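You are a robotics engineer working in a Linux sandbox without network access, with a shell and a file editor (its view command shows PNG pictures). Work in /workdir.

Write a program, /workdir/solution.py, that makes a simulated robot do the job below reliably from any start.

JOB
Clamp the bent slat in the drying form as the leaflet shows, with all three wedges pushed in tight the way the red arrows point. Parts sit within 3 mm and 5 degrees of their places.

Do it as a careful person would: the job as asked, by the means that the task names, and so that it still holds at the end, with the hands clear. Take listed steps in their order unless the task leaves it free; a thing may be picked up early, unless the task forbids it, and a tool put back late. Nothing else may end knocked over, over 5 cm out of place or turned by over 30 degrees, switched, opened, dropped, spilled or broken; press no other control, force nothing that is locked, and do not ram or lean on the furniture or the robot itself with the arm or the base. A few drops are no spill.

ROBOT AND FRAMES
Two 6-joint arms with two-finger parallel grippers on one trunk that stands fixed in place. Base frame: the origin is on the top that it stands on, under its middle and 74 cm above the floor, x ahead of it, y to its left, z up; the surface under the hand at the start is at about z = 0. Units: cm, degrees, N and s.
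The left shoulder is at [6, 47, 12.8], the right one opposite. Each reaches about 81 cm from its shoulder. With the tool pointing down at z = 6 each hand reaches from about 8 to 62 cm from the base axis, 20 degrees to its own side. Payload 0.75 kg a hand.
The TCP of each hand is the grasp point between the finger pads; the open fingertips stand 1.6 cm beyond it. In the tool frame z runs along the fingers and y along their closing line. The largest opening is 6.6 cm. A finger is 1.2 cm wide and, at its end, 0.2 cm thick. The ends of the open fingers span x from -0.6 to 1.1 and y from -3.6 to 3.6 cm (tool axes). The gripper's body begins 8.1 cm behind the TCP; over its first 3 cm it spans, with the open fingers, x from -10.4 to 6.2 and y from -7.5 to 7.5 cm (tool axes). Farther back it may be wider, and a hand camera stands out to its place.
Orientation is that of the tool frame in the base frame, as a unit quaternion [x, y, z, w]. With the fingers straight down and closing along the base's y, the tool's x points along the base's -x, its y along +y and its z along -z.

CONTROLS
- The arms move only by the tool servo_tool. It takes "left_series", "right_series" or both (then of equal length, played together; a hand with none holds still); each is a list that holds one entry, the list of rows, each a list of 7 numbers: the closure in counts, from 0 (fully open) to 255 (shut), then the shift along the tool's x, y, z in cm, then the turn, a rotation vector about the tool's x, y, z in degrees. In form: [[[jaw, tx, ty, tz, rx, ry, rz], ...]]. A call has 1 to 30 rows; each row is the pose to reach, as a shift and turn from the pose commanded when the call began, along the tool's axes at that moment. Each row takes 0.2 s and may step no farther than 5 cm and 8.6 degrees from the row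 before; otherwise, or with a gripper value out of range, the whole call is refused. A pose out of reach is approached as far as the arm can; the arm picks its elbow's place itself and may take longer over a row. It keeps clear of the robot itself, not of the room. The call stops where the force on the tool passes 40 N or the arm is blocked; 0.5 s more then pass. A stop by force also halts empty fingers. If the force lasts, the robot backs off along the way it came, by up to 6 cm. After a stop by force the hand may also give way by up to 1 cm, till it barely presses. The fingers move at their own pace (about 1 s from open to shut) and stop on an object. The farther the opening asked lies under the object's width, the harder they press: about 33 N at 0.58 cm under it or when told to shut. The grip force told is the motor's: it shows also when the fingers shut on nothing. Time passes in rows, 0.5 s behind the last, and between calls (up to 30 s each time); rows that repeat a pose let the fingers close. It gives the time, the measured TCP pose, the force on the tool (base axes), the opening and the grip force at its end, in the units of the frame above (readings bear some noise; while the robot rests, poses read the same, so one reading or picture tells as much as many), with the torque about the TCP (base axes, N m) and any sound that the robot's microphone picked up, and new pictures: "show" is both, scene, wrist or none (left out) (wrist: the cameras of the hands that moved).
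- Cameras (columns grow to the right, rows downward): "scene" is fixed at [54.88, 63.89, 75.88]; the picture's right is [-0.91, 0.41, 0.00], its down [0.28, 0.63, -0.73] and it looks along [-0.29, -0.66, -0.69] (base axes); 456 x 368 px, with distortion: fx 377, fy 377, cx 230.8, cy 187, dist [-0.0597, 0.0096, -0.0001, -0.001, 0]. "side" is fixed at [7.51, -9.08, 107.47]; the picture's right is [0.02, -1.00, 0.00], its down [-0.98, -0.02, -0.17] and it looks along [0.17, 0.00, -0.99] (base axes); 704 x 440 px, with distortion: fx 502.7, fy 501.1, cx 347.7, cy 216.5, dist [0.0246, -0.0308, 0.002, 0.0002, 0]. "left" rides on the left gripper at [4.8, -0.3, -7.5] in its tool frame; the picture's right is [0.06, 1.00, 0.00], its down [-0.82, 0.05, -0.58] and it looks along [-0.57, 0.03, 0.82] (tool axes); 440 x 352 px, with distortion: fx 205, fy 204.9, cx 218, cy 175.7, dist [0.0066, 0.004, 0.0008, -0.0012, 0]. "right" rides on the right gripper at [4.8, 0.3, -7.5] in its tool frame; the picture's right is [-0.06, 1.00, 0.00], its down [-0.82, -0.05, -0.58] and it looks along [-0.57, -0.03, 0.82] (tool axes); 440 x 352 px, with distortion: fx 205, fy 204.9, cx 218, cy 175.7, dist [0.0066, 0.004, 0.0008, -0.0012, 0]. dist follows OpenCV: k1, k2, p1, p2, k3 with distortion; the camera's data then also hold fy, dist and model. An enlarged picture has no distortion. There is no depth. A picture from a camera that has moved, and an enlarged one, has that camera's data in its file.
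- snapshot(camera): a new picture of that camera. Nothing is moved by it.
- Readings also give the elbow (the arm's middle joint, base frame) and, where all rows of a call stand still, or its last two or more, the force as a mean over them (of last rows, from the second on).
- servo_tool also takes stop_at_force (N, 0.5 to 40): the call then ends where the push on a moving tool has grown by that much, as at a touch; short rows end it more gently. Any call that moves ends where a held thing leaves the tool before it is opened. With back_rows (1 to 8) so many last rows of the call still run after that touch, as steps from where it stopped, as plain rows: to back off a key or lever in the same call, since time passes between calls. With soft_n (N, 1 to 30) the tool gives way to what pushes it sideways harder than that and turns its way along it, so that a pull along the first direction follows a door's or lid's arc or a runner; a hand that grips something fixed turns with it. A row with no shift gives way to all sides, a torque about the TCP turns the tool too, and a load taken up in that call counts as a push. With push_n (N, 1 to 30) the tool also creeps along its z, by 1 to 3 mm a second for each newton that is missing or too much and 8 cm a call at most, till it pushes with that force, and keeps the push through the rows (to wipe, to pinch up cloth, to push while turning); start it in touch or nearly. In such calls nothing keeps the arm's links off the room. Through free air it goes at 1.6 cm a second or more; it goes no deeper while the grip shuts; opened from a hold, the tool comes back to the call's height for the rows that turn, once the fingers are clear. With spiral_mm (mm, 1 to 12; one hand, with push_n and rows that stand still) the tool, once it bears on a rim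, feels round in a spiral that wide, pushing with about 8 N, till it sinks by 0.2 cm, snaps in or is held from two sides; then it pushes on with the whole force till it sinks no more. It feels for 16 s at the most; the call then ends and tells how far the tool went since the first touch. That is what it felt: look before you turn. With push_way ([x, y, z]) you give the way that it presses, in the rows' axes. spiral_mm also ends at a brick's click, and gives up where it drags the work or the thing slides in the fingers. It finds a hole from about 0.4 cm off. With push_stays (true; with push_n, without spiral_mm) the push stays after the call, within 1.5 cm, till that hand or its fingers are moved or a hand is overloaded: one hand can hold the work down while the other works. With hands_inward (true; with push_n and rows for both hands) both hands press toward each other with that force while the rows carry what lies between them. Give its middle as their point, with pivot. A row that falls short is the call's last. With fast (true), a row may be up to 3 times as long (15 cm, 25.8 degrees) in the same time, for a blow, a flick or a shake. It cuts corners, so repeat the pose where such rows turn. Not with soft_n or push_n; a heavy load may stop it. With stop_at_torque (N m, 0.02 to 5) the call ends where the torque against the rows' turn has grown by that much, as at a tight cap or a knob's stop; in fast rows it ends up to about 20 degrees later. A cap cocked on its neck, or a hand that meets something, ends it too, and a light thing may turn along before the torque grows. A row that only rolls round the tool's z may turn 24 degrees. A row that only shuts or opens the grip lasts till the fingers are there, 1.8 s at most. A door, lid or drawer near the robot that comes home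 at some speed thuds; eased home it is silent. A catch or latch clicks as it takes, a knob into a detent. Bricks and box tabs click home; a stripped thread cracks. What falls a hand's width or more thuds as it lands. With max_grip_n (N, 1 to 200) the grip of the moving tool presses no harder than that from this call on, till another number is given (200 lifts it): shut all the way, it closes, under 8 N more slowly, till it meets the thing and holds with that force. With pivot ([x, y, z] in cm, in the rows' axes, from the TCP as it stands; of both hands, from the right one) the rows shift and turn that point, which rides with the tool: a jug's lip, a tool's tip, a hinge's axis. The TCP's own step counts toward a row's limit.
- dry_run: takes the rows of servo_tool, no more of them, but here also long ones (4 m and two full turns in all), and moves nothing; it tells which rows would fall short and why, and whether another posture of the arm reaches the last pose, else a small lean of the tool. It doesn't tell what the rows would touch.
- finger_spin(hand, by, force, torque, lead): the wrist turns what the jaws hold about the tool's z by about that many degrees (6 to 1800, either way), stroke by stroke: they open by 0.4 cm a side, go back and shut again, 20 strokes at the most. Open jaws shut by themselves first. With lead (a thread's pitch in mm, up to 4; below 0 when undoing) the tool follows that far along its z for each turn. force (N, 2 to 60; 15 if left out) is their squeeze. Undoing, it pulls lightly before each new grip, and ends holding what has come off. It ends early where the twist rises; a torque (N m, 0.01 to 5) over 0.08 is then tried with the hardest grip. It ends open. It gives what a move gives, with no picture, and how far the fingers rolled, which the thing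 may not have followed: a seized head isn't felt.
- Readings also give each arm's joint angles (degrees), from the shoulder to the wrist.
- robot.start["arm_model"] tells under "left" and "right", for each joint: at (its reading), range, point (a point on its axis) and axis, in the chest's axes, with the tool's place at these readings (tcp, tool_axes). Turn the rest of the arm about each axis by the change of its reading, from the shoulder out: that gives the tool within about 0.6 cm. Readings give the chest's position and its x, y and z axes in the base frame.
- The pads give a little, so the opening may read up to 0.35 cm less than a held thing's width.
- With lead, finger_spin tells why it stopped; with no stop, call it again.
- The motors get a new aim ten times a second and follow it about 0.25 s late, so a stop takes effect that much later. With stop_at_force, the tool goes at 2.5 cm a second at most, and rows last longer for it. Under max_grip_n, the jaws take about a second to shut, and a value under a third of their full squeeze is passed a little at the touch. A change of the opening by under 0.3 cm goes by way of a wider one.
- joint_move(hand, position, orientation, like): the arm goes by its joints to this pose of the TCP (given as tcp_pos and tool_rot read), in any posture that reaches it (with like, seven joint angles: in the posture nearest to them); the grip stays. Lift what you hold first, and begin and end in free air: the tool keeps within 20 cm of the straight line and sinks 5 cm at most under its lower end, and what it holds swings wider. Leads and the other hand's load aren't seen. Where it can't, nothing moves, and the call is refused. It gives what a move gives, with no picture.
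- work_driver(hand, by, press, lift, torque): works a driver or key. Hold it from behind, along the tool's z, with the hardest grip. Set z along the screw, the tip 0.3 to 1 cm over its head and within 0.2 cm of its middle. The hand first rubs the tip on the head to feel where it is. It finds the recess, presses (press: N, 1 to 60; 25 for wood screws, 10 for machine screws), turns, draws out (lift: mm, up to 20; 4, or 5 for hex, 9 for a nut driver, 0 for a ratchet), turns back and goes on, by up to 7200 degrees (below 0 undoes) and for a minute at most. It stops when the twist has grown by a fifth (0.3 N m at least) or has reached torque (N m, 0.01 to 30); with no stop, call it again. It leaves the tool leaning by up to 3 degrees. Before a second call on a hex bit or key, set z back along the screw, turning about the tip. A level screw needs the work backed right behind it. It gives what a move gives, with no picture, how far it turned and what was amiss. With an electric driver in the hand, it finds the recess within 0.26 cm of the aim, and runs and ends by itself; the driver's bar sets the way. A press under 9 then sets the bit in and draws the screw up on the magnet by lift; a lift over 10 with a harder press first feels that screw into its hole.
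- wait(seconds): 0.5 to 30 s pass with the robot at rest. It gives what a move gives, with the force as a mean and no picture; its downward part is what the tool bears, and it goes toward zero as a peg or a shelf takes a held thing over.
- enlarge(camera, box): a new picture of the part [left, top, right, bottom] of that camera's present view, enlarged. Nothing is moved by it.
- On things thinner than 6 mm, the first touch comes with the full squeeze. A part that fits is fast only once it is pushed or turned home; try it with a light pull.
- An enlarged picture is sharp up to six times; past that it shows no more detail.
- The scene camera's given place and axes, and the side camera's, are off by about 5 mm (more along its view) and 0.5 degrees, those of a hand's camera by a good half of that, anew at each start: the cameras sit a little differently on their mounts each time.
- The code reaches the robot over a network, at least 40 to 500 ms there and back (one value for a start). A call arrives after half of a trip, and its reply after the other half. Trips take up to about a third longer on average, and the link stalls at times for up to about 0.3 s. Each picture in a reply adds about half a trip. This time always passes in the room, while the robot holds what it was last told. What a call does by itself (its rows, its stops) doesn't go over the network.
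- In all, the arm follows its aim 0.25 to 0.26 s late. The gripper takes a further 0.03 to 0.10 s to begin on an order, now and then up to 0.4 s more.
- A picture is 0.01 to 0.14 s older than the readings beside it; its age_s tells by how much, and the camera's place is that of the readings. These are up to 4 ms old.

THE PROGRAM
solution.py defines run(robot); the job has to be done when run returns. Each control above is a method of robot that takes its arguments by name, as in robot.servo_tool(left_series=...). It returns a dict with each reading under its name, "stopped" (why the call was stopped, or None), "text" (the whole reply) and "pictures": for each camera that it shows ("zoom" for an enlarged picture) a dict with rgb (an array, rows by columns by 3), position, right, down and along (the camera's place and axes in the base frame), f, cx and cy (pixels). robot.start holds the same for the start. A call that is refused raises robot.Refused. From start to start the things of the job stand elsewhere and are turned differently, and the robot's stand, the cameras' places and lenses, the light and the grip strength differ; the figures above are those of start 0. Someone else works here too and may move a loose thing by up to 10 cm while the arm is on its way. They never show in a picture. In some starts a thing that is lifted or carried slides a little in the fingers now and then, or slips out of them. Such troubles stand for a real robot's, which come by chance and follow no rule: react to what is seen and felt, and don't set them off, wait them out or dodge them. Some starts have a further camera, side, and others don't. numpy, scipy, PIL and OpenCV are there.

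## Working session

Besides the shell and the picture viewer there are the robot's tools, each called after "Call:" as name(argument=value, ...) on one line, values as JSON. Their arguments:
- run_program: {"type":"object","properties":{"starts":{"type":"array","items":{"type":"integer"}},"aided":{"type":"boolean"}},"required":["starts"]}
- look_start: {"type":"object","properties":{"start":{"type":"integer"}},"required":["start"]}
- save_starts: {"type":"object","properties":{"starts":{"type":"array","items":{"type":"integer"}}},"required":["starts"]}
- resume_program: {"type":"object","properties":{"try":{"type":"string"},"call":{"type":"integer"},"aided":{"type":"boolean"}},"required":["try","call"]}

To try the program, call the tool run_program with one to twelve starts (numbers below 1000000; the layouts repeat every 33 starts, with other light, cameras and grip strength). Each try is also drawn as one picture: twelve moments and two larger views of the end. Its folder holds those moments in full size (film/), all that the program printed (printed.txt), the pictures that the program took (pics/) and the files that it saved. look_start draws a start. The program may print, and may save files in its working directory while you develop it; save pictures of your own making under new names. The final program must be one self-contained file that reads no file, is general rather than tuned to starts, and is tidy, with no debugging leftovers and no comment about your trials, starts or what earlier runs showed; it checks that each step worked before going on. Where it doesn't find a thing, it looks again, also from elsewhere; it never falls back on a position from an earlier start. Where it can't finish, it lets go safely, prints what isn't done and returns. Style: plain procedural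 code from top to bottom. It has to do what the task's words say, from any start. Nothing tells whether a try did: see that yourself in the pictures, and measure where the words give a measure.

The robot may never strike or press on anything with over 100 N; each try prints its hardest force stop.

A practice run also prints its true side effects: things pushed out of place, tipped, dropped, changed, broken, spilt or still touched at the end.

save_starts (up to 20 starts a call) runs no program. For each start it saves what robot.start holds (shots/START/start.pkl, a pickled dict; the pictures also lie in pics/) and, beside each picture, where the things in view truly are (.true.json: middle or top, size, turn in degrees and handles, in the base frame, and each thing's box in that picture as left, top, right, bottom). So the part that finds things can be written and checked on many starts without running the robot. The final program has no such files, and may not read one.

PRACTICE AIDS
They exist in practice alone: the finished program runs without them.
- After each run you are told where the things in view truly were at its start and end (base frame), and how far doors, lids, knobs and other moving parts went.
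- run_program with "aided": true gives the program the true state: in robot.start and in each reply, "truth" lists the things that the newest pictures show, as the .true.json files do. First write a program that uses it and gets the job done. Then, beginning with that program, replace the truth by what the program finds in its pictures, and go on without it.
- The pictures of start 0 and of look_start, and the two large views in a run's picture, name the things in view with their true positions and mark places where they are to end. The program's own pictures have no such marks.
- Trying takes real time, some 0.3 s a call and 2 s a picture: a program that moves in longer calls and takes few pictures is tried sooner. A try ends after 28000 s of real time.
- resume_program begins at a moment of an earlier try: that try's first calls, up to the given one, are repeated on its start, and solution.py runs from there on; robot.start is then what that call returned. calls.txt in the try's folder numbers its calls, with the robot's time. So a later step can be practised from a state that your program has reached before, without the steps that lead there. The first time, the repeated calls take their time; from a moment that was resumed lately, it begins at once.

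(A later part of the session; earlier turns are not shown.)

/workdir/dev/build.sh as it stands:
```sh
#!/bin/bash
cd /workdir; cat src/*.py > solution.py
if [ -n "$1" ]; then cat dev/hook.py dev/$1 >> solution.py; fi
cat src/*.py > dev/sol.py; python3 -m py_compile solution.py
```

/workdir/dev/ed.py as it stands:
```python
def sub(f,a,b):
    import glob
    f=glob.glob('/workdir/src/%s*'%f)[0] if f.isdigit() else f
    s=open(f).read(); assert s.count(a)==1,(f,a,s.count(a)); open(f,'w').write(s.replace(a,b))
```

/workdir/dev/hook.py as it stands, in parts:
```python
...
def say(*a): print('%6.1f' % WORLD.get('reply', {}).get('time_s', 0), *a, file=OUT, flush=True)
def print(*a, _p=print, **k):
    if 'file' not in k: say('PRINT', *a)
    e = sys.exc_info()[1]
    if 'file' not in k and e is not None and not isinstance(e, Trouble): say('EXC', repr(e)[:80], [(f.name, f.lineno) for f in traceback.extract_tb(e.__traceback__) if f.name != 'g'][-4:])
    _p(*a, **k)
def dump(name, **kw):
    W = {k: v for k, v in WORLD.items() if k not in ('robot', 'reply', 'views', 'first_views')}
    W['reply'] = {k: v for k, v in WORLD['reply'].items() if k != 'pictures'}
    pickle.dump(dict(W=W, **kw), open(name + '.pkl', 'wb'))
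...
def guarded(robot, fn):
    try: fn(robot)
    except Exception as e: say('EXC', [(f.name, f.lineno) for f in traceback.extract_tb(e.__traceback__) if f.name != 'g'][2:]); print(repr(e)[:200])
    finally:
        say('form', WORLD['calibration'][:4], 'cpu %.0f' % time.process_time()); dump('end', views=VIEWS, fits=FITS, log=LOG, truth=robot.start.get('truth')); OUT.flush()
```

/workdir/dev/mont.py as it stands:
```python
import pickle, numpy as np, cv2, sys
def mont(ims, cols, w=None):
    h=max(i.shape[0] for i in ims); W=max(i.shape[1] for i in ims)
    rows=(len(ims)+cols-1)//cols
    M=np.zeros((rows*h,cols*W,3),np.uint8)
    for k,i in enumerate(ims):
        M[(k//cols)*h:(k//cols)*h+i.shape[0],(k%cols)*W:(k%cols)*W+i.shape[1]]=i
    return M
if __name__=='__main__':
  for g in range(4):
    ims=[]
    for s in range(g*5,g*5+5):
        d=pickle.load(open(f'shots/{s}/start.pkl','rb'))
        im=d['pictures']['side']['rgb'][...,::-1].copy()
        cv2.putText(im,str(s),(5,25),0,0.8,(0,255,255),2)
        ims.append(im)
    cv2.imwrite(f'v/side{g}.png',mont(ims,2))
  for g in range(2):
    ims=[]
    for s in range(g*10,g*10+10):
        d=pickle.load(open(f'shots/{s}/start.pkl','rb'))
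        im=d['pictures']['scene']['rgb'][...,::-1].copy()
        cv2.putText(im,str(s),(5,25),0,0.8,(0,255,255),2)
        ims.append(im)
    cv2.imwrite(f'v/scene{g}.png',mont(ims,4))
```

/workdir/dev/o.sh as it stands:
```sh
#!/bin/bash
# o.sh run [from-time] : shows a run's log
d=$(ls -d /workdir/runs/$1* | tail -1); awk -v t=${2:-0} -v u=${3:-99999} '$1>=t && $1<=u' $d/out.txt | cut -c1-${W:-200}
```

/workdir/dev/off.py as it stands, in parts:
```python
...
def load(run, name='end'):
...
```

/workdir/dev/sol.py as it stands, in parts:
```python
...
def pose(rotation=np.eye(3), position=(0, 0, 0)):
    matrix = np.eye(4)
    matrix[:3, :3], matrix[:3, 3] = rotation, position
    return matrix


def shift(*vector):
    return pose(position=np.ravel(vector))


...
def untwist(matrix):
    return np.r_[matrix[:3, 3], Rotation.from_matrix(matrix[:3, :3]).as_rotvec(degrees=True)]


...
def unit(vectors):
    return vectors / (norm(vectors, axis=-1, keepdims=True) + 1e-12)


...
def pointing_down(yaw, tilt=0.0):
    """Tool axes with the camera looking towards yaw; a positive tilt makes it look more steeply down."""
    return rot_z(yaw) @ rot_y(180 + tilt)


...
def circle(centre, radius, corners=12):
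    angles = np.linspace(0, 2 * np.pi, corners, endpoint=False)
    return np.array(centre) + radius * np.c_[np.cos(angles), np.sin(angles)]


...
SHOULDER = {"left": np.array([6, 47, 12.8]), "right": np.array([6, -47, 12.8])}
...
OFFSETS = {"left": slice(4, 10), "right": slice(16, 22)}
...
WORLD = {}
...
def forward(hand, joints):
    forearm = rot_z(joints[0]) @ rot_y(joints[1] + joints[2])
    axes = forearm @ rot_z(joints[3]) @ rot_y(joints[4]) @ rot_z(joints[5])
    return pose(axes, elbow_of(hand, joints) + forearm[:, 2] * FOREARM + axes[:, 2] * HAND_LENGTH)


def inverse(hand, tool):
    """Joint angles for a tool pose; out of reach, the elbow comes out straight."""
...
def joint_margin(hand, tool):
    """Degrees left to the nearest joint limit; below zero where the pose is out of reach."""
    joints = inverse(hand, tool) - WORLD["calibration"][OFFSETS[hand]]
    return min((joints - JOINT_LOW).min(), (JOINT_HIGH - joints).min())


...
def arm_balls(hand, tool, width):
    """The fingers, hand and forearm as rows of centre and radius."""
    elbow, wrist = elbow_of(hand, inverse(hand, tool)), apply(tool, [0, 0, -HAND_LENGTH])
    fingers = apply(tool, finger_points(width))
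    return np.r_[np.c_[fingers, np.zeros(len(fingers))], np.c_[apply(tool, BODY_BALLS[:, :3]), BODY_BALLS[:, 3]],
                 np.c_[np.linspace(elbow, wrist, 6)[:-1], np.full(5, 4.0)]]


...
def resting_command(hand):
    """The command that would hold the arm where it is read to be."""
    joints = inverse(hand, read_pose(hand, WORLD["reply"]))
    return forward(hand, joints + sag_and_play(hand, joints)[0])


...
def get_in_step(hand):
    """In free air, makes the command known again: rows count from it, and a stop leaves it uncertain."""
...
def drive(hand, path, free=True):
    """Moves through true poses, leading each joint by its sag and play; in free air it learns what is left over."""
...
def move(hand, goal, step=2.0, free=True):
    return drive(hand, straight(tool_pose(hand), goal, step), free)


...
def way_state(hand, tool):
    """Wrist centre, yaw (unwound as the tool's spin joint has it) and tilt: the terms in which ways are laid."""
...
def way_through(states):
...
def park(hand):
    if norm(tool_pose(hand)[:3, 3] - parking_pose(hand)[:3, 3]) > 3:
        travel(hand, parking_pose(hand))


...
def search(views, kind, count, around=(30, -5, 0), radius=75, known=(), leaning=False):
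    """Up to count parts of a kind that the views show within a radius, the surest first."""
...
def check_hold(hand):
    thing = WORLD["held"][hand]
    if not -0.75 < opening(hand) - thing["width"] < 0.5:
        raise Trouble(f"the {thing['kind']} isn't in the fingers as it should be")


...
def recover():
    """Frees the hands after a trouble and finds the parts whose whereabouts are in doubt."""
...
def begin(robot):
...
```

```bash
cd /workdir && dev/build.sh; cat runs/056*/out.txt | cut -c1-700
```

```text
1343.1 [123.9, 30.5, 0.0, 56.0, -19.7, 91.9, 81.1] [-5.41, 30.08, 35.25]
1343.1 DRY 1 every row is in reach
1343.1 DRY 3 left hand would fall short: row 2, 3 (row 2: the arm would meet the robot's body; short by 1.9 cm and 1.0 degrees; no clear posture reaches the last pose from here; it does with the tool turned by [-10.0, -11.0, 0.0] degrees about the base axes)
1343.1 DRY 30 left hand would fall short: row 2, 3, 4, 5, 6, 7, 8, 9, 10, 11, 12, 13, 14, 15, 16, 17, 18, 19, 20, 21, 22, 23, 24, 25, 26, 27, 28, 29, 30 (row 2: the arm would meet the robot's body; short by 1.9 cm and 1.0 degrees; another posture of the arm reaches the last pose)
1343.1 DRY up left hand would fall short: row 1 (row 1: the arm would meet the robot's body; short by 2.8 cm and 0.0 degrees; no clear posture reaches the last pose from here; it does with the tool turned by [-20.0, -23.0, 0.0] degrees about the base axes)
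1343.1 DRY back every row is in reach
1343.1 DRY left left hand would fall short: row 1 (row 1: the arm would meet the robot's body; short by 2.9 cm and 0.0 degrees; another posture of the arm reaches the last pose)
1343.1 DRY down every row is in reach
1343.1 DRY fwd left hand would fall short: row 1 (row 1: the arm would meet the robot's body; short by 3.6 cm and 0.0 degrees; no clear posture reaches the last pose from here; it does with the tool turned by [-20.0, -23.0, 0.0] degrees about the base axes)
1343.1 DRY right every row is in reach
1343.1 SERVO time_s: 1348.2
left_tcp_pos: [-16.53, 1.17, 18.97]
left_tool_rot: [0.349, 0.921, -0.048, 0.167]
left_contact_force: [-0.6, -0.1, -1.4]
left_ft_torque: [0.08, 0.01, 0.07]
left_grip_width: 6.56
left_grasp_force: 0.0
left_joint angles: [123.8, 30.4, 0.0, 55.5, -19.9, 92.8, 81.1]
left_elbow: [-5.41, 30.08, 35.25]
left hand out of reach, approached as far as the arm can: row 2 (row 2: the arm would meet the robot's body; short by 1.8 cm and 1.0 degrees)
right_tcp_pos: [29.42, -41.81, 28.29]
right_tool_rot: [-0.156, 0.988, 0.016, -0.006]
right_contact_force: [-0.1, -0.6, 0.2]
right_ft_torque: [-0.01, 0.0, 0.0]
right_grip_width: 6.61
right_grasp_force: 0.2
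right_joint angles: [11.0, -21.3, 0.0, 101.0, 1.9, 100.9, -6.6]
right_elbow: [0.76, -47.86, 42.61]
left joints allow a turn about the tool's z of: [250.0, 0.0]
chest position: [-0.0, -0.0, 12.8]
chest axes: [[1.0, 0.0, 0.0], [0.0, 1.0, 0.0], [0.0, 0.0, 1.0]]
1343.1 form [25.19 -1.65 -0.03 -0.03] cpu 1
```

```bash
cd /workdir && python3 - <<'E'
import json,cv2,numpy as np,glob
out=[]
for f in ('runs/054_start110/pics/000_scene','shots/0/pics/000_scene','shots/0/pics/000_side','shots/20/pics/000_scene'):
    try: j=json.load(open(f+'.json'))
    except Exception as e: print(f,e); continue
    im=cv2.imread(f+'.png'); R=np.array([j['right'],j['down'],j['along']]); p=np.array(j['position'])
    K=np.array([[j['f'],0,j['cx']],[0,j.get('fy',j['f']),j['cy']],[0,0,1]])
    print(f,p)
    for x0,col in ((-2,(0,255,0)),):
        P=np.array([[x0,0,z] for z in range(0,81,10)],float)
        u,_=cv2.projectPoints((P-p)@R.T,np.zeros(3),np.zeros(3),K,np.array(j.get('dist',np.zeros(5)),float))
        for q in u[:,0]: cv2.circle(im,tuple(np.int32(q)),3,col,-1)
    out.append(cv2.resize(im,(640,480)))
cv2.imwrite('/tmp/mast.png',np.vstack([np.hstack(out[:2]),np.hstack(out[2:4])]))
E
```

```text
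runs/054_start110/pics/000_scene [-13.22  51.03  85.14]
shots/0/pics/000_scene [54.88 63.89 75.88]
shots/0/pics/000_side [  7.51  -9.08 107.47]
shots/20/pics/000_scene [-36.56 -58.34  64.65]
```

View /tmp/mast.png

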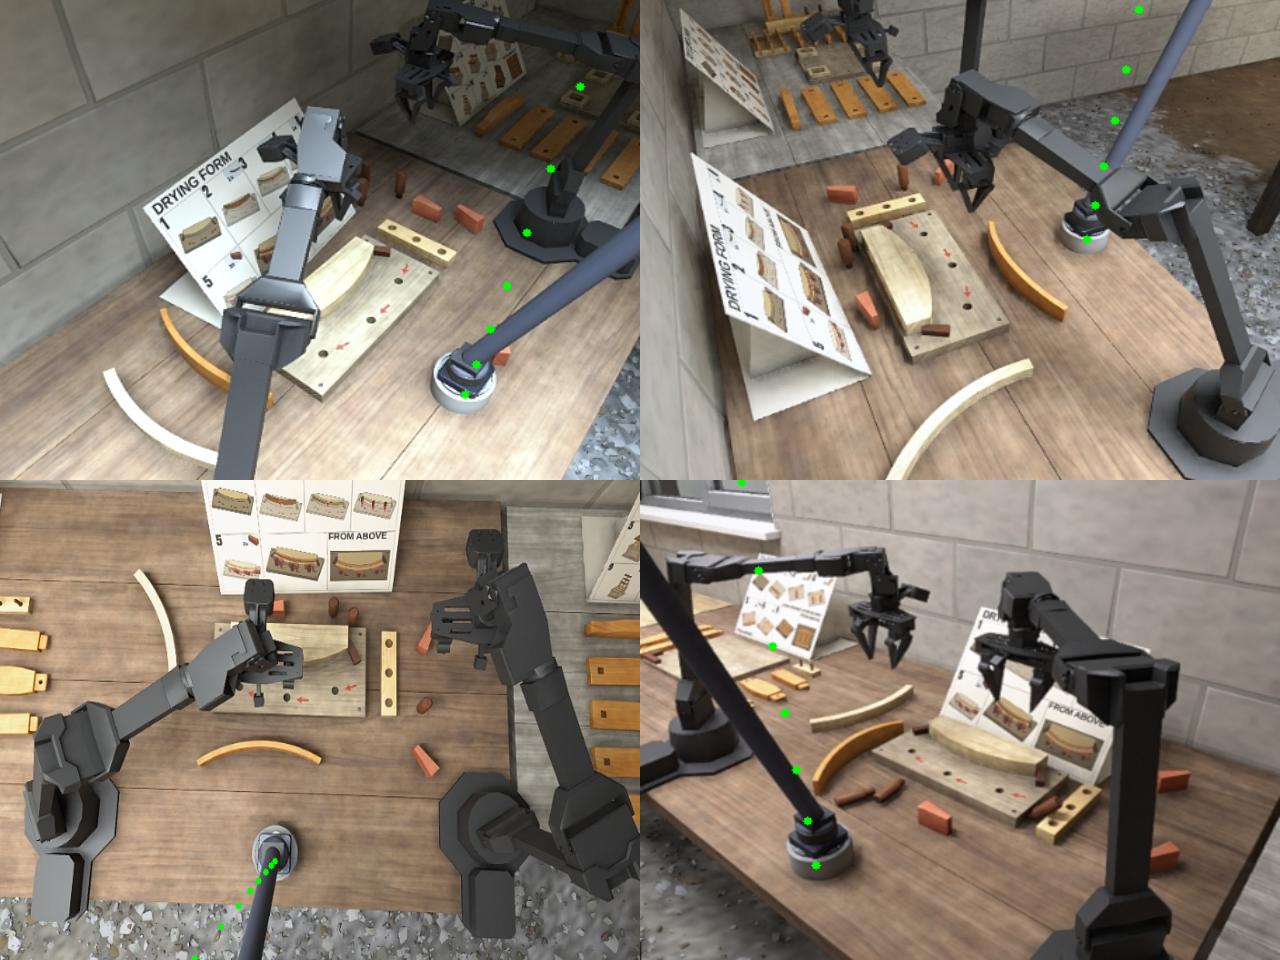

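```bash
cd /workdir && python3 - <<'E'
import json,cv2,numpy as np
D={'runs/054_start110/pics/000_scene':[(636,243),(570,288),(500,338),(470,360)],'shots/0/pics/000_scene':[(553,3),(515,85),(477,165)],'shots/20/pics/000_scene':[(4,103),(80,207),(160,322)]}
pts=[]
for f,us in D.items():
    j=json.load(open(f+'.json')); im=cv2.imread(f+'.png'); R=np.array([j['right'],j['down'],j['along']]); p=np.array(j['position'])
    K=np.array([[j['f'],0,j['cx']],[0,j.get('fy',j['f']),j['cy']],[0,0,1]])
    u=np.array(us,float)*[im.shape[1]/640,im.shape[0]/480]
    n=cv2.undistortPoints(u[:,None],K,np.array(j.get('dist',np.zeros(5)),float))[:,0]
    r=np.c_[n,np.ones(len(n))]@R; P=p+r*(-p[1]/r[:,1:2]); print(P.round(1)); pts+=list(P)
pts=np.array(pts); print(np.polyfit(pts[:,2],pts[:,0],1))
E
cat dev/kin.py | head -80
```

```text
[[-12.7   0.   45.1]
 [ -9.    0.   34.7]
 [ -3.7   0.   19.2]
 [ -0.8   0.   10.3]]
[[-12.4   0.   50. ]
 [ -9.1   0.   35.9]
 [ -5.    0.   19.4]]
[[-14.8  -0.   51.1]
 [ -9.8   0.   36.9]
 [ -2.5   0.   14.2]]
[-0.31366926  1.95445263]
# kinematic dry run of the whole planning chain; every part is moved by up to 10 cm when first approached
import sys,time,glob,os,traceback; sys.path.insert(0,'/workdir/dev')
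os.environ['OMP_NUM_THREADS']=os.environ['OPENBLAS_NUM_THREADS']='1'
from off import *
cv2.setNumThreads(1)
d,vs=load('039_start5'); FIRST={v['hand']:v for v in vs[:2]}
POSE={}; R={'rng':None,'log':[],'move':True}
def layout(n):
    T={}
    for f in glob.glob(f'/workdir/shots/{n}/pics/*.true.json'):
        for t in json.load(open(f))['things']: T[(t['name'],tuple(t['centre']))]=t
    T=list(T.values()); s=[t for t in T if t['name']=='dog stand'][0]['centre']
    fx,fy={16:(35,-11.5),27:(25,-1.5)}.get(n,(s[0],s[1]+23.5))
    if not any(t['name']=='leaflet' for t in T): T.append({'name':'leaflet','centre':[50.2,-3.6,0] if n==27 else [fx+26,fy,0],'yaw':-90})
    T=truth_things(T); c=np.zeros(28); c[:2]=fx,fy
    for t in T: t['loose']=0.3; t.pop('t')
    WORLD.update(d['W']); WORLD.update(calibration=c,shunned=[],held={},things=T,first_views=FIRST)
    WORLD['wall']=apply([t for t in T if t['kind']=='leaflet'][0]['pose'],[21.3,0,0])[0]
    WORLD['arms']={h:{'command':parking_pose(h),'jaw':6.6,'bias':np.zeros(6),'in_step':True} for h in SHOULDER}
    for h in SHOULDER: POSE[h]=parking_pose(h)
def send(hand,goals):
    POSE[hand]=WORLD['arms'][hand]['command']=goals[-1]; return {'stopped':None,hand+'_contact_force':[0,0,0]}
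def drive(hand,path,free=True):
    if len(path)>9 and R.get('gaps') is not None:
        w=max(S.opening(hand),WORLD['arms'][hand]['jaw']); g=[S.clearance(hand,t,w) for t in [POSE[hand]]+path[::2]+path[-1:]]
        if min(g)<min(g[0],g[-1],0.8)-0.3: R['log'].append('TIGHT%.1f'%min(g))
    return send(hand,path)
S.send=send; S.drive=drive; S.get_in_step=lambda h:None; S.tool_pose=lambda h:POSE[h]
S.opening=lambda h: WORLD['held'][h]['width'] if h in WORLD['held'] else WORLD['arms'][h]['jaw']
S.look=lambda h:{'tool':POSE[h],'hand':h}; S.with_close_up=lambda v,*t:[v]; S.align_on_form=lambda v,e=np.eye(4):np.eye(4)
S.lies_as_known=lambda v,t,*a: 'true' not in t
def search(views,kind,count,*a,**k):
    t=R['sought']; p=t.pop('true',t['pose']); return [{'pose':shift(*R['rng'].normal(size=2)*0.1,0)@p,'trust':1}]
S.search=search; _lf=S.look_for
def look_for(t,*a): R['sought']=t; return _lf(t,*a)
S.look_for=look_for
def mih(h): t=WORLD['held'][h]; t['pose']=POSE[h]@t['in_hand']; return S.look(h)
S.measure_in_hand=mih
def seat(w,st): w['pose']=form_pose()@place_of('wedge',st); return True
S.seat_wedge=seat
def moved(t):
    r=R['rng']
    for _ in range(200):
        P=shift(rot_z(r.uniform(0,360))[:,0]*r.uniform(4,10))@t['pose']
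        if R.get('fall') and t['kind'] not in BANDS: P=set_down(t['kind'],pose(rot_z(r.uniform(0,360))@RESTS[t['kind']][1][0],P[:3,3])[None])[0]
        pts=corners_of({**t,'pose':P})
        if min(distance_to(o,pts+[0,0,.05]).min() for o in obstacles([t]))>0.4 and room_distance(pts+[0,0,1]).min()>0.4 and P[2,3]<4 and abs(pts[:,1]-form_pose()[1,3]).max()<55: return P
    return t['pose']
_pu=S.pick_up
def pick_up(t,plan):
    if R['move'] and not t.get('was'):
        t['was']=True; t['true']=R['to'](t) if R.get('to') else moved(t); R['log'].append('moved%s y%.0f'%(t['true'][:2,3].round(1),bearing(t['true'][:3,0 if abs(t['true'][2,2])>.9 or t['kind']!='dog' else 2])))
    R['part']=t; R['log'].append('%s%d:%.0f'%(plan['hand'][0],plan['grip'],plan['cost']))
    if 'true' not in t:
        g=GRIPS[t['kind']][plan['grip']]; tool=plan['from']@g['pose']; b=arm_balls(plan['hand'],tool,plan['opening'])
        if balls_clearance(b[b[:,3]==0],obstacles([t]))<R['rng'].uniform(0,0.3) and abs(t['pose'][2,2])>0.9:
            S.take_over(plan['hand']); POSE[plan['hand']]=above(tool,1); WORLD['shunned'].append((plan['hand'],tool)); t['lost']=True; raise Trouble('finger blocked')
    return _pu(t,plan)
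S.pick_up=pick_up; _ps=S.plan_shove
def plan_shove(t):
    R['part']=t; r=_ps(t); R['log'].append('shove%d@%.0f'%(r[2],bearing(r[1]))); return r
S.plan_shove=plan_shove
def step(kind,st):
    R['log']=[]; R['part']=None; t0=time.time(); ok=False
    for _ in range(5):
        try: S.recover(); S.see_to(kind,st); ok=True; break
        except Trouble as e: R['log'].append('T(%s|%s)'%(str(e)[:34],','.join(f.name for f in traceback.extract_tb(e.__traceback__)[2:-1][-3:])))
    if not ok:
        t=R['part'] or loose_parts(kind)[0]; t.pop('true',0); t['lost']=False; t['pose']=form_pose()@place_of(kind,st); WORLD['held']={}
        for h in SHOULDER: POSE[h]=parking_pose(h)
    return ok,'%s%s %s %.0fs'%(kind,st,' '.join(R['log']),time.time()-t0)
if __name__=='__main__':
    mode=sys.argv[3] if len(sys.argv)>3 else 'move'; R['move']=mode!='still'; R['fall']=mode=='fall'; R['gaps']=1
    for seed in range(int(sys.argv[1]),int(sys.argv[2])):
        R['rng']=np.random.default_rng(seed); layout(seed%33)
        for kind,st in STEPS:
            ok,text=step(kind,st); print('ok  ' if ok else 'FAIL',seed,text,flush=True)
```

```bash
cd /workdir && cat > dev/t_mast.py <<'E'
import re
def job(robot):
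    begin(robot); recover(); out = []
    for hand in SHOULDER:
        park(hand)
    for hand in SHOULDER:
        s = np.sign(SHOULDER[hand][1]); cmd = WORLD['arms'][hand]['command']
        for z, yaw, (px, py) in itertools.product((5, 14, 24), (-150, -90, -30, 30, 90), ((24, 4), (14, 20), (-4, 24), (-18, 20))):
            axes = pointing_down(yaw * s)
            pre, goal = pose(axes, (px, s * py, z)), pose(axes, (2 - 0.314 * (z + 10), 0, z))
            if joint_margin(hand, pre) < 3: continue
            way = way_through([way_state(hand, cmd), way_state(hand, pose(axes, (px, s * py, 26))), way_state(hand, pre)])
            way = way[len(way) // 20::len(way) // 20 + 1] + [pre]
            if max(norm(untwist(inv(cmd) @ g)[3:]) for g in way) > 170: continue
            rows = [[0, *map(float, untwist(inv(cmd) @ g))] for g in way + [goal]]
            text = robot.dry_run(**{hand + '_series': [rows]})['text']
            m = re.search(r'\(row (\d+): ([^;]*); short by ([\d.]+) cm', text)
            if m and int(m.group(1)) == len(rows) and 'body' in m.group(2):
                at = shift(unit((pre - goal)[:3, 3]) * float(m.group(3))) @ goal
                out.append((hand, z, yaw, px, py, at))
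            else: say(hand, z, yaw, px, py, len(rows), text[:140])
    pickle.dump(out, open('mast.pkl', 'wb'))
def run(robot): guarded(robot, job)
E
dev/build.sh t_mast.py && echo built
```

```text
built
```

Call:
run_program(starts=[110], aided=true)

```text
start 110: the program ran to its end; ended at 38 s after 110 calls; force stops 0; side effects: none; picture: runs/057_start110/film.png
truly, at the start (base frame, cm): bent slat middle [35.8, 23.0, 2.6], turned 177.0 degrees; curved clamping block middle [31.9, 35.7, 1.5], turned -176.0 degrees; bench dog middle [45.8, -35.7, 3.8], turned -110.0 degrees; wedge middle [-1.1, -10.9, 2.1], turned 122.0 degrees; bench dog middle [42.4, -29.6, 3.8], turned 98.0 degrees; wedge middle [28.7, -35.4, 2.1], turned -4.0 degrees; bench dog middle [37.3, -37.4, 3.8], turned -72.0 degrees; wedge middle [20.1, -38.1, 2.1], turned 167.0 degrees; leaflet middle [48.3, -4.3, 13.3], turned -83.0 degrees; dog stand middle [25.0, -25.0, 1.3], turned -90.0 degrees
truly, at the end (base frame, cm): bent slat middle [35.8, 23.0, 2.6], turned 177.0 degrees; curved clamping block middle [31.9, 35.7, 1.5], turned -176.0 degrees; bench dog middle [45.8, -35.7, 3.8], turned -110.0 degrees; wedge middle [-1.1, -10.9, 2.1], turned 122.0 degrees; bench dog middle [42.4, -29.6, 3.8], turned 98.0 degrees; wedge middle [28.7, -35.4, 2.1], turned -4.0 degrees; bench dog middle [37.3, -37.4, 3.8], turned -72.0 degrees; wedge middle [20.1, -38.1, 2.1], turned 167.0 degrees; dog stand middle [25.0, -25.0, 1.3], turned -90.0 degrees; round peg middle [37.0, 64.0, 2.3], turned -90.0 degrees; narrow slat middle [29.7, 64.7, 1.0], turned -3.0 degrees; wide splat middle [21.2, 64.7, 1.0], turned -1.0 degrees; peg stand middle [37.0, 66.5, 0.9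], turned -90.0 degrees; round peg middle [37.0, 69.0, 2.3], turned -90.0 degrees; narrow slat middle [12.5, 64.7, 1.0], turned 2.0 degrees
```

```bash
cd /workdir && dev/build.sh; cut -c1-200 runs/057*/out.txt | head -20; cat > dev/mast.py <<'E'
import sys; sys.path.insert(0,'dev')
from off import *
d,vs=load('055_start110')
M=pickle.load(open('runs/057_start110/mast.pkl','rb')); print(len(M))
rows=[]
for hand,z,yaw,px,py,at in M:
    b=arm_balls(hand,at,6.6); p=b[:,:3]
    mast=np.hypot((p[:,0]-2+0.314*p[:,2])*0.954,p[:,1])-b[:,3]
    foot=np.maximum(np.hypot(p[:,0],p[:,1])-5.8,p[:,2]-9)-b[:,3]
    old=np.hypot(p[:,0]+2,p[:,1])-4.5-b[:,3]
    rows.append((z,mast.min(),foot.min(),old.min(),mast.argmin()-len(b),yaw,px,py))
rows=np.array(rows)
for z in (5,14,24):
    r=rows[rows[:,0]==z]; print(z,'to mast axis',np.sort(r[:,1]).round(1),'\n   foot',np.sort(r[:,2]).round(1)[:8])
print(rows[np.argsort(-rows[:,1])[:10]])
E
python3 dev/mast.py
```

```text
   7.8 left 14 90 24 4 15 left hand would fall short: row 15 (row 15: joint 6 at its end (1 is at the shoulder); short by 14.9 cm and 0.0 degrees; no clear posture re
   7.8 left 24 90 24 4 13 left hand would fall short: row 13 (row 13: joint 6 at its end (1 is at the shoulder); short by 17.8 cm and 1.0 degrees; no clear posture re
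   7.8 left 24 90 -4 24 18 left hand would fall short: row 11, 12, 13, 14, 15, 16, 17, 18 (row 11: joint 6 at its end (1 is at the shoulder); short by 0.8 cm and 68.0 
   7.8 left 24 90 -18 20 18 left hand would fall short: row 11, 12, 13, 14, 15, 16, 17, 18 (row 11: joint 6 at its end (1 is at the shoulder); short by 1.3 cm and 93.0 
   7.8 right 14 90 24 4 15 right hand would fall short: row 15 (row 15: joint 6 at its end (1 is at the shoulder); short by 14.9 cm and 0.0 degrees; no clear posture r
   7.8 right 24 90 24 4 13 right hand would fall short: row 13 (row 13: joint 6 at its end (1 is at the shoulder); short by 17.8 cm and 1.0 degrees; no clear posture r
   7.8 right 24 90 -4 24 18 right hand would fall short: row 11, 12, 13, 14, 15, 16, 17, 18 (row 11: joint 6 at its end (1 is at the shoulder); short by 0.8 cm and 68.0
   7.8 right 24 90 -18 20 18 right hand would fall short: row 11, 12, 13, 14, 15, 16, 17, 18 (row 11: joint 6 at its end (1 is at the shoulder); short by 1.3 cm and 93.0
   7.8 form [30. -5.  0.  0.] cpu 1
98
5 to mast axis [0.2 0.3 1.  1.1 1.3 1.3 1.4 1.5 1.6 1.6 1.7 1.9 2.1 2.1 2.2 2.3 2.3 2.3 2.4 2.4 2.7 2.8 2.8 2.9 3.  3.  3.4 3.5 3.6 3.6 3.6 3.6 4.4 4.4] 
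   foot [-1.7 -1.7 -1.7 -1.7 -1.7 -1.7 -1.7 -1.7]
14 to mast axis [0.5 0.6 1.2 1.2 1.3 1.3 1.4 1.4 1.4 1.5 1.5 1.6 1.9 2.  2.  2.  2.  2.  2.1 2.2 2.3 2.3 2.3 2.4 2.5 2.6 2.8 2.8 2.9 2.9 2.9 3. ] 
   foot [3.5 3.5 3.5 3.5 3.5 3.5 3.5 3.5]
24 to mast axis [1.3 1.4 1.5 1.5 1.5 1.6 1.6 1.6 1.6 1.6 1.8 1.8 1.8 1.8 1.9 2.  2.1 2.2 2.2 2.3 2.3 2.3 2.4 2.4 2.5 2.6 2.6 2.6 2.7 2.8 2.8 2.8] 
   foot [13.5 13.5 13.5 13.5 13.5 13.5 13.5 13.5]
[[  5.     4.4   -1.46   0.97 -83.   -30.    24.     4.  ]
 [  5.     4.4   -1.46   0.97 -84.   -30.    24.     4.  ]
 [  5.     3.64  -1.69  -0.81 -52.   -90.    24.     4.  ]
 [  5.     3.64  -1.69  -0.81 -66.   -90.    24.     4.  ]
 [  5.     3.62  -1.69  -0.83 -20.    90.    24.     4.  ]
 [  5.     3.62  -1.69  -0.83 -34.    90.    24.     4.  ]
 [  5.     3.53  -1.19  -1.   -10.    30.    14.    20.  ]
 [  5.     3.44  -1.28  -1.08 -10.    30.    14.    20.  ]
 [ 14.     3.02   6.29  -1.31 -18.   -90.    -4.    24.  ]
 [  5.     2.97  -1.17  -1.5  -10.    30.    24.     4.  ]]
```

```bash
cd /workdir && for r in 046_start27 046_start60 046_start93; do echo == $r; grep -n "PICK wedge\|pick wedge\|in hand" runs/$r/out.txt | tail -12 | cut -c1-190; done
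```

```text
== 046_start27
110: 460.6    in hand v[68] share 0.98 n 55 change [-0.27  0.07  0.14  0.55  2.58  0.29] opening 2.27
112: 464.0    in hand v[70] share 1.00 n 57 change [ 0.12 -0.01 -0.06  0.34 -2.32 -0.49] opening 2.27
116: 474.2    in hand v[72] share 0.77 n 53 change [  0.22   0.01  -0.35   0.13 -13.75  -0.01] opening 2.27
125: 486.1  PICK wedge right [ -0.22 -29.2    4.63] yaw 33.0 tilt 16.1 -> [20.98  5.93  7.55] yaw -113.4 tilt 16.0
129: 511.5  pick wedge True opening 2.16
130: 525.3    in hand v[80] share 1.00 n 76 change [-0.14 -0.02  0.1  -0.18 -0.14 -1.02] opening 2.16
174: 625.2  PICK wedge right [ 49.57 -31.56   4.54] yaw 174.1 tilt 19.8 -> [20.39 -4.38  7.51] yaw -95.5 tilt 0.0
178: 649.2  pick wedge True opening 2.12
179: 661.3    in hand v[98] share 1.00 n 77 change [-0.12 -0.12  0.2   2.66  1.72  2.28] opening 2.09
221: 757.9  PICK wedge right [  6.34 -15.68   4.83] yaw -97.4 tilt 0.2 -> [ 23.11 -15.53   7.51] yaw 102.4 tilt 0.0
225: 775.5  pick wedge True opening 2.15
226: 784.8    in hand v[116] share 1.00 n 32 change [ 0.16  0.02  0.12  0.49 -9.63 -0.28] opening 2.15
== 046_start60
118: 505.8    in hand v[72] share 1.00 n 60 change [-0.01 -0.08  0.27  0.08  2.43 -1.15] opening 2.26
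120: 509.5    in hand v[74] share 1.00 n 60 change [-0.05 -0.02  0.06 -0.12  0.56  0.18] opening 2.26
123: 520.4    in hand v[76] share 0.81 n 48 change [ 0.06  0.   -0.07 -0.01 -2.14  0.43] opening 2.26
132: 532.9  PICK wedge right [ -0.35 -29.28   4.65] yaw 32.9 tilt 16.1 -> [20.96  5.83  7.52] yaw -113.5 tilt 16.0
136: 559.5  pick wedge True opening 2.09
137: 573.4    in hand v[84] share 0.95 n 72 change [ 0.16 -0.11  0.03  0.8  -0.45  1.81] opening 2.1
179: 688.1  PICK wedge right [ 49.58 -31.68   4.42] yaw 174.2 tilt 19.8 -> [20.35 -4.48  7.47] yaw -95.6 tilt 0.0
183: 711.1  pick wedge True opening 2.17
184: 723.1    in hand v[102] share 1.00 n 77 change [ 0.16 -0.11  0.26  5.35  1.86  2.24] opening 2.17
225: 827.7  PICK wedge right [  6.27 -15.8    4.71] yaw -97.4 tilt 0.2 -> [ 23.05 -15.63   7.47] yaw 102.3 tilt 0.0
229: 847.1  pick wedge True opening 2.11
230: 856.8    in hand v[120] share 0.88 n 50 change [-0.4   0.04 -0.2   0.49 22.46  1.94] opening 2.11
== 046_start93
123: 566.1  PICK wedge right [ -3.38 -30.83   4.62] yaw -157.7 tilt 15.9 -> [20.97  5.86  7.51] yaw -113.5 tilt 16.0
125: 577.5  pick wedge False opening 6.58
129: 577.5  PICK wedge right [ -0.04 -29.05   4.74] yaw 35.3 tilt 16.0 -> [20.97  5.86  7.51] yaw -113.5 tilt 16.0
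160: 664.0  PICK wedge right [  0.87 -28.64   4.7 ] yaw 35.7 tilt 16.1 -> [20.97  5.86  7.51] yaw -113.5 tilt 16.0
164: 691.7  pick wedge True opening 2.11
165: 705.9    in hand v[96] share 1.00 n 76 change [ 0.22  0.04  0.07  0.38 -0.82  0.58] opening 2.1
208: 830.6  PICK wedge right [ 49.59 -31.71   4.41] yaw 174.2 tilt 19.8 -> [20.36 -4.44  7.47] yaw -95.6 tilt 0.0
212: 858.2  pick wedge True opening 2.16
213: 870.4    in hand v[114] share 1.00 n 79 change [0.03 0.01 0.28 4.92 1.32 2.43] opening 2.16
254: 991.0  PICK wedge right [  6.27 -15.76   4.69] yaw -97.8 tilt 0.3 -> [ 23.05 -15.6    7.47] yaw 102.3 tilt 0.0
258:1014.3  pick wedge True opening 2.13
259:1024.6    in hand v[132] share 1.00 n 36 change [-0.37 -0.01  0.12  0.13 -0.49 -1.09] opening 2.13
```

```bash
cd /workdir && python3 - <<'E'
import sys; sys.path.insert(0,'dev')
from ed import sub
sub('20','''    """Distance from the table, the wall behind the leaflet, the arms' feet and the trunk."""
    gaps = [points[:, 2] - WORLD["calibration"][2], WORLD["wall"] - points[:, 0]]
    posts = [(0, 0, 5.8, 9.0), (-2, 0, 4.5, 80.0)]
    posts += [(6, y, radius, top) for y in (47, -47) for radius, top in ((10.3, 2.0), (6.8, 16.0))]
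    for x, y, radius, top in posts:
''','''    """Distance from the table, the wall behind the leaflet, the arms' feet and the trunk, which leans back."""
    gaps = [points[:, 2] - WORLD["calibration"][2], WORLD["wall"] - points[:, 0]]
    posts = [(0, 0, 5.8, 9.0), (2 - 0.31 * points[:, 2], 0, 3.3, 80.0)]
    posts += [(6, y, radius, top) for y in (47, -47) for radius, top in ((10.3, 2.0), (6.8, 16.0))]
    for x, y, radius, top in posts:
''')
sub('20','''            arm["command"], arm["in_step"] = resting_command(hand), False
    return reply
''','''            arm["command"], arm["in_step"], goals = resting_command(hand), False, []
    return reply
''')
sub('20','''def plan_way(hand, goal):
    """The first simple way to the goal that keeps clear of everything, or else the clearest."""
''','''def would_follow(hand, way):
    """Asks the robot whether it would follow a way without falling short."""
    start, offsets = inv(WORLD["arms"][hand]["command"]), WORLD["calibration"][OFFSETS[hand]]
    rows = [[0, *map(float, untwist(start @ forward(hand, inverse(hand, tool) - offsets)))]
            for tool in way[::len(way) // 30 + 1]]
    return "fall short" not in WORLD["robot"].dry_run(**{hand + "_series": [rows]})["text"]


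def plan_way(hand, goal, ask):
    """The first simple way to the goal that keeps clear of everything, or else the clearest."""
''')
sub('20','''        if gap >= 0:
            return way
        best = max(best, (gap, way), key=lambda entry: entry[0])
''','''        if ask and gap > max(best[0], -2.0) and not would_follow(hand, way):
            gap = min(gap, 0) - 1.9
        if gap >= 0:
            return way
        best = max(best, (gap, way), key=lambda entry: entry[0])
''')
sub('20','''    """Goes to a pose in free air."""
    for _ in range(2):
        get_in_step(hand)
        stopped = drive(hand, plan_way(hand, goal))["stopped"]
''','''    """Goes to a pose in free air; after falling short, by a way that the robot says it can follow."""
    for fell_short in (False, True):
        get_in_step(hand)
        stopped = drive(hand, plan_way(hand, goal, fell_short))["stopped"]
''')
sub('60','''    WORLD["held"][hand] = thing
    check_hold(hand)
    move(''','''    WORLD["held"][hand] = thing
    move(''')
E
dev/build.sh; sed -i 's/039_start5/039_start2/' dev/kin.py dev/kin2.py dev/kin3.py; cat dev/kin2.py dev/kin3.py; grep -n "plan_way" dev/*.py | grep -v sol.py | cut -c1-120
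```

```text
from kin import *
def upto(k):
    for kind,st in STEPS[:k]:
        L=[t for t in loose_parts(kind) if t is not R.get('keep')]; L[0]['pose']=form_pose()@place_of(kind,st)
R['gaps']=1
which=sys.argv[1]
if which=='slat':
    for seed in range(8):
        R['rng']=np.random.default_rng(seed); layout(8); R['move']=False
        t=loose_parts('slat')[0]; t['pose']=shift(0,-0.1*seed+0.1,0)@t['pose']; print(*step('slat',None),flush=True)
if which=='trunk':
    for seed,(x,y) in enumerate([(-7,-5),(-8,-6),(-9.2,-0.8),(-6,-9),(-9,-10),(-3,-8.5),(6,-6),(8.5,-2),(-9,-15),(-7.5,-3)]):
        R['rng']=np.random.default_rng(seed); layout(11); R['move']=True
        R['keep']=t=min(loose_parts('wedge'),key=lambda t:t['pose'][0,3]); upto(7); R['to']=lambda t:pose(t['pose'][:3,:3],(x,y,2.1))
        print(*step('wedge',2),flush=True)
from kin import *
R['move']=False
if sys.argv[1]=='gaps':
    pu=S.pick_up; rows=[]
    def pick_up(t,plan):
        g=GRIPS[t['kind']][plan['grip']]; out=[]
        for P,w in ((plan['from'],plan['opening']),(plan['to'],g['width']+0.7)):
            b=arm_balls(plan['hand'],P@g['pose'],w); out.append(balls_clearance(b[b[:,3]==0],obstacles([t])))
        rows.append((t['kind'],abs(t['pose'][2,2])>.9,*out)); return pu(t,plan)
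    S.pick_up=pick_up
    for n in range(0,33,3):
        R['rng']=np.random.default_rng(n); layout(n)
        for k,s in STEPS: step(k,s)
    for k in ('slat','block','dog','wedge'):
        for up in (True,False):
            a=np.array([r[2:] for r in rows if r[0]==k and r[1]==up])
            if len(a): print(k,up,'pick',np.sort(a[:,0])[:5],'put',np.sort(a[:,1])[:8],len(a))
else:
    layout(27); R['rng']=np.random.default_rng(0)
    t=max(loose_parts('wedge'),key=lambda t:t['pose'][0,3])
    for kind,st in STEPS[:7]: [x for x in loose_parts(kind) if x is not t][0]['pose']=form_pose()@place_of(kind,st)
    for xy in ((45.2,-26.9),(56.1,-28.2),(50,-27),(48,-29),(55,-30)):
        t['pose'][:2,3]=xy; things=obstacles([t]); print(xy,'picks',len(ways_to_pick(t,things)))
        level=t['pose'][:3,0]
        for ang in range(0,360,90):
            dr=rot_z(bearing(level)+ang)[:,0]; res=[]
            for L in range(2,19,2):
                if min(distance_to(o,corners_of(t)+L*dr+[0,0,.4]).min() for o in things)<-0.2: res.append('x'); break
                h=stances('wedge',shift((L-1.5)*dr)@t['pose'],things,(1.6,)); res.append(sum(v[0]<9 for v in h.values()))
                if res[-1]>2: break
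            behind=t['pose'][:3,3]-20*dr; spot=behind+dr*first_hit(t,behind,dr[None])[0]
            try: plan_push(t,spot,dr,L,['right']); p='push ok'
            except Trouble: p='no push'
            print('  ',round(bearing(dr)),res,p)
dev/t_trunk3.py:31:wrapped('plan_way', lambda r, c, hand, goal: min(norm(t[:2, 3]) for t in r) < 22 and say('  way', han
```

```bash
cd /workdir && python3 - <<'E'
import sys; sys.path.insert(0,'dev')
from ed import sub
sub('20','''    for fell_short in (False, True):
        get_in_step(hand)
        stopped = drive(hand, plan_way(hand, goal, fell_short))["stopped"]
''','''    for attempt in range(3):
        get_in_step(hand)
        stopped = drive(hand, plan_way(hand, goal, attempt > 0))["stopped"]
''')
E
dev/build.sh; sed -i 's/lambda r, c, hand, goal: min/lambda r, c, hand, goal, ask: min/' dev/t_trunk3.py; (python3 dev/kin.py 0 33 move > /tmp/kin_a.txt 2>&1 &); timeout 550 python3 dev/kin2.py trunk 2>&1 | cut -c1-260
```

```text
True wedge2 moved[-7. -5.] y-58 r8:3 r19:9 TIGHT-0.5 3s
True wedge2 moved[-8. -6.] y-58 r8:3 r19:7 3s
True wedge2 moved[-9.2 -0.8] y-58 r8:3 l21:14 l16:7 8s
True wedge2 moved[-6. -9.] y-58 r8:3 r8:7 1s
True wedge2 moved[ -9. -10.] y-58 r8:3 r17:5 3s
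True wedge2 moved[-3.  -8.5] y-58 r8:3 r17:9 2s
True wedge2 moved[ 6. -6.] y-58 r8:3 r8:5 1s
True wedge2 moved[ 8.5 -2. ] y-58 r8:3 r14:12 r6:2 6s
True wedge2 moved[ -9. -15.] y-58 r8:3 r19:2 3s
True wedge2 moved[-7.5 -3. ] y-58 r8:3 l24:18 T(the left arm finds no clear way|put_down,carry_over,travel) r21:10 TIGHT-0.9 12s
```

```bash
cd /workdir && dev/build.sh t_trunk3.py && echo built
```

```text
built
```

Call:
resume_program(try="047_start110", call=510, aided=true)

```text
start 110: the program ran to its end; ended at 1250 s after 235 calls; force stops 0; side effects: none; picture: runs/058_start110/film.png
truly, at the start (base frame, cm): bent slat middle [35.8, 23.0, 2.6], turned 177.0 degrees; curved clamping block middle [31.9, 35.7, 1.5], turned -176.0 degrees; bench dog middle [45.8, -35.7, 3.8], turned -110.0 degrees; wedge middle [-1.1, -10.9, 2.1], turned 122.0 degrees; bench dog middle [42.4, -29.6, 3.8], turned 98.0 degrees; wedge middle [28.7, -35.4, 2.1], turned -4.0 degrees; bench dog middle [37.3, -37.4, 3.8], turned -72.0 degrees; wedge middle [20.1, -38.1, 2.1], turned 167.0 degrees; leaflet middle [48.3, -4.3, 13.3], turned -83.0 degrees; dog stand middle [25.0, -25.0, 1.3], turned -90.0 degrees
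truly, at the end (base frame, cm): bent slat middle [26.5, -1.7, 5.4], turned -90.0 degrees; curved clamping block middle [25.0, -1.5, 4.3], turned -90.0 degrees; bench dog middle [21.1, 9.9, 4.6], turned -146.0 degrees; wedge middle [23.0, -11.9, 4.9], turned -78.0 degrees; bench dog middle [21.0, -12.4, 4.6], turned 13.0 degrees; wedge middle [23.1, 9.2, 4.9], turned -114.0 degrees; bench dog middle [19.3, -1.2, 4.6], turned -124.0 degrees; wedge middle [21.4, -1.3, 4.9], turned -96.0 degrees; dog stand middle [25.0, -25.0, 1.3], turned -90.0 degrees; round peg middle [37.0, 64.0, 2.3], turned -90.0 degrees; narrow slat middle [29.7, 64.7, 1.0], turned -3.0 degrees; wide splat middle [21.2, 64.7, 1.0], turned -1.0 degrees; peg stand middle [37.0, 66.5, 0.9], turned -90.0 degrees; round peg middle [37.0, 69.0, 2.3], turned -90.0 degrees; narrow slat middle [12.5, 64.7, 1.0], turned 2.0 degrees
the slat is clamped
```

```bash
cd /workdir && dev/build.sh; W=200 dev/o.sh 058 | grep -v "form v\|offset\|lies" | sed -n '/STEP wedge 2/,$p' | head -70; grep -c "^ok" /tmp/kin_a.txt; grep "FAIL\|TIGHT" /tmp/kin_a.txt | cut -c1-250
```

```text
1044.9 STEP wedge 2
1044.9   plan wedge [ -1.1  -10.78   1.88] cost 3.0 right 8 True cpu 0.3
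1044.9  PICK wedge right [ -1.59 -10.01   4.4 ] yaw 122.9 tilt 16.1 -> [ 23.83 -14.49   7.34] yaw -77.8 tilt 16.0
1044.9   way left 18 rows, to [30. 42. 28.] least clearance 3.0 cpu 0.0
1052.1   way right 18 rows, to [ -0.97 -10.93  10.2 ] least clearance 2.0 cpu 0.0
1059.0   way right 6 rows, to [  0.59 -12.21  21.84] least clearance 2.1 cpu 0.0
1062.8   way right 20 rows, to [ -3.2  -14.41  21.52] least clearance 3.0 cpu 0.0
1067.7   search wedge [32, 33] ['[-8.28 -5.48  2.05] yaw -58.4 tilt 0.2 t0.42'] cpu 1.9
1067.7  pick wedge False opening 6.57
1067.7   plan wedge [-8.28 -5.48  2.05] cost 7.2 right 19 True cpu 0.5
1067.7  PICK wedge right [-9.83 -4.01  4.59] yaw -58.4 tilt 30.1 -> [ 24.07 -15.61   7.5 ] yaw 102.2 tilt 0.0
1071.8   way right 21 rows, to [-12.59  -5.71  10.2 ] least clearance 3.0 cpu 0.5
1087.0     feel right beyond 0 left [-0.06 -0.04  0.04] F [-0.4, 0.1, 2.6]
1090.3  pick wedge True opening 2.21
1090.3   way right 49 rows, to [ 24.59 -17.97  12.07] least clearance 0.5 cpu 1.2
1103.0    in hand v[39] share 1.00 n 38 change [  0.07   0.     0.54  -0.52 -10.23   1.2 ] opening 2.15
1117.5     feel right beyond 0 left [ 0.02 -0.05  0.09] F [0.9, 1.0, 1.4]
1122.2     feel right beyond 0.1 left [-0.    0.2   0.14] F [0.7, 1.3, 5.4]
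1122.2  let go right [ 0.26 -0.05  0.16 -0.28 -0.62 -0.07] F [0.7, 1.3, 5.4]
1137.6  EXCESS 2 -1.376
1137.6  push wedge right [ 24.68 -17.57   5.8 ] yaw 107.9 tilt 16.0 length 1.38
1151.8     feel right beyond 0 left [0.03 0.02 0.13] F [0.0, 0.8, 1.9]
1164.0  PUSHED wedge from 0.00 to 1.08 went 1.119
1164.0   creep 0.20>0.16 0.20>0.24 0.09>0.06 0.06>0.06 0.03>0.09
1175.0  EXCESS 2 -0.045
1178.7 STEP slat None
1184.3  ERROR slat None [-0.03 -0.07  0.1  -0.   -0.14 -0.15]
1184.3 STEP block None
1187.6  ERROR block None [-0.12 -0.03 -0.03 -0.03 -0.02  0.08]
1187.6 STEP dog 0
1189.6   way right 13 rows, to [18.77  5.21 14.85] least clearance 3.0 cpu 0.0
1193.1  ERROR dog 0 [-0.01  0.12 -0.04  0.48  0.27  0.  ]
1193.1 STEP dog 1
1195.7   way right 5 rows, to [18.83 -2.61 16.02] least clearance 3.0 cpu 0.0
1197.5  ERROR dog 1 [-0.02  0.09 -0.14 -0.03  0.35 -0.  ]
1197.5 STEP dog 2
1200.0   way right 6 rows, to [ 22.32 -10.66  15.89] least clearance 3.0 cpu 0.0
1202.0  ERROR dog 2 [-0.    0.04 -0.24 -0.08  0.    0.  ]
1202.0 STEP wedge 0
1215.7   way left 7 rows, to [16.87 10.06 14.41] least clearance 3.0 cpu 0.0
1218.0  EXCESS 0 0.003
1218.0 STEP wedge 1
1220.3   way left 5 rows, to [14.55 -0.74 14.31] least clearance 3.0 cpu 0.0
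1224.6   way left 8 rows, to [18.36 -1.75 15.77] least clearance 3.0 cpu 0.0
1227.0  EXCESS 1 0.029
1227.0 STEP wedge 2
1227.0   way left 18 rows, to [30. 42. 28.] least clearance 3.0 cpu 0.0
1242.2  EXCESS 2 -0.053
1249.7 PRINT the slat is clamped
1249.7 form [25.19 -1.65 -0.03 -0.03] cpu 17
175
```

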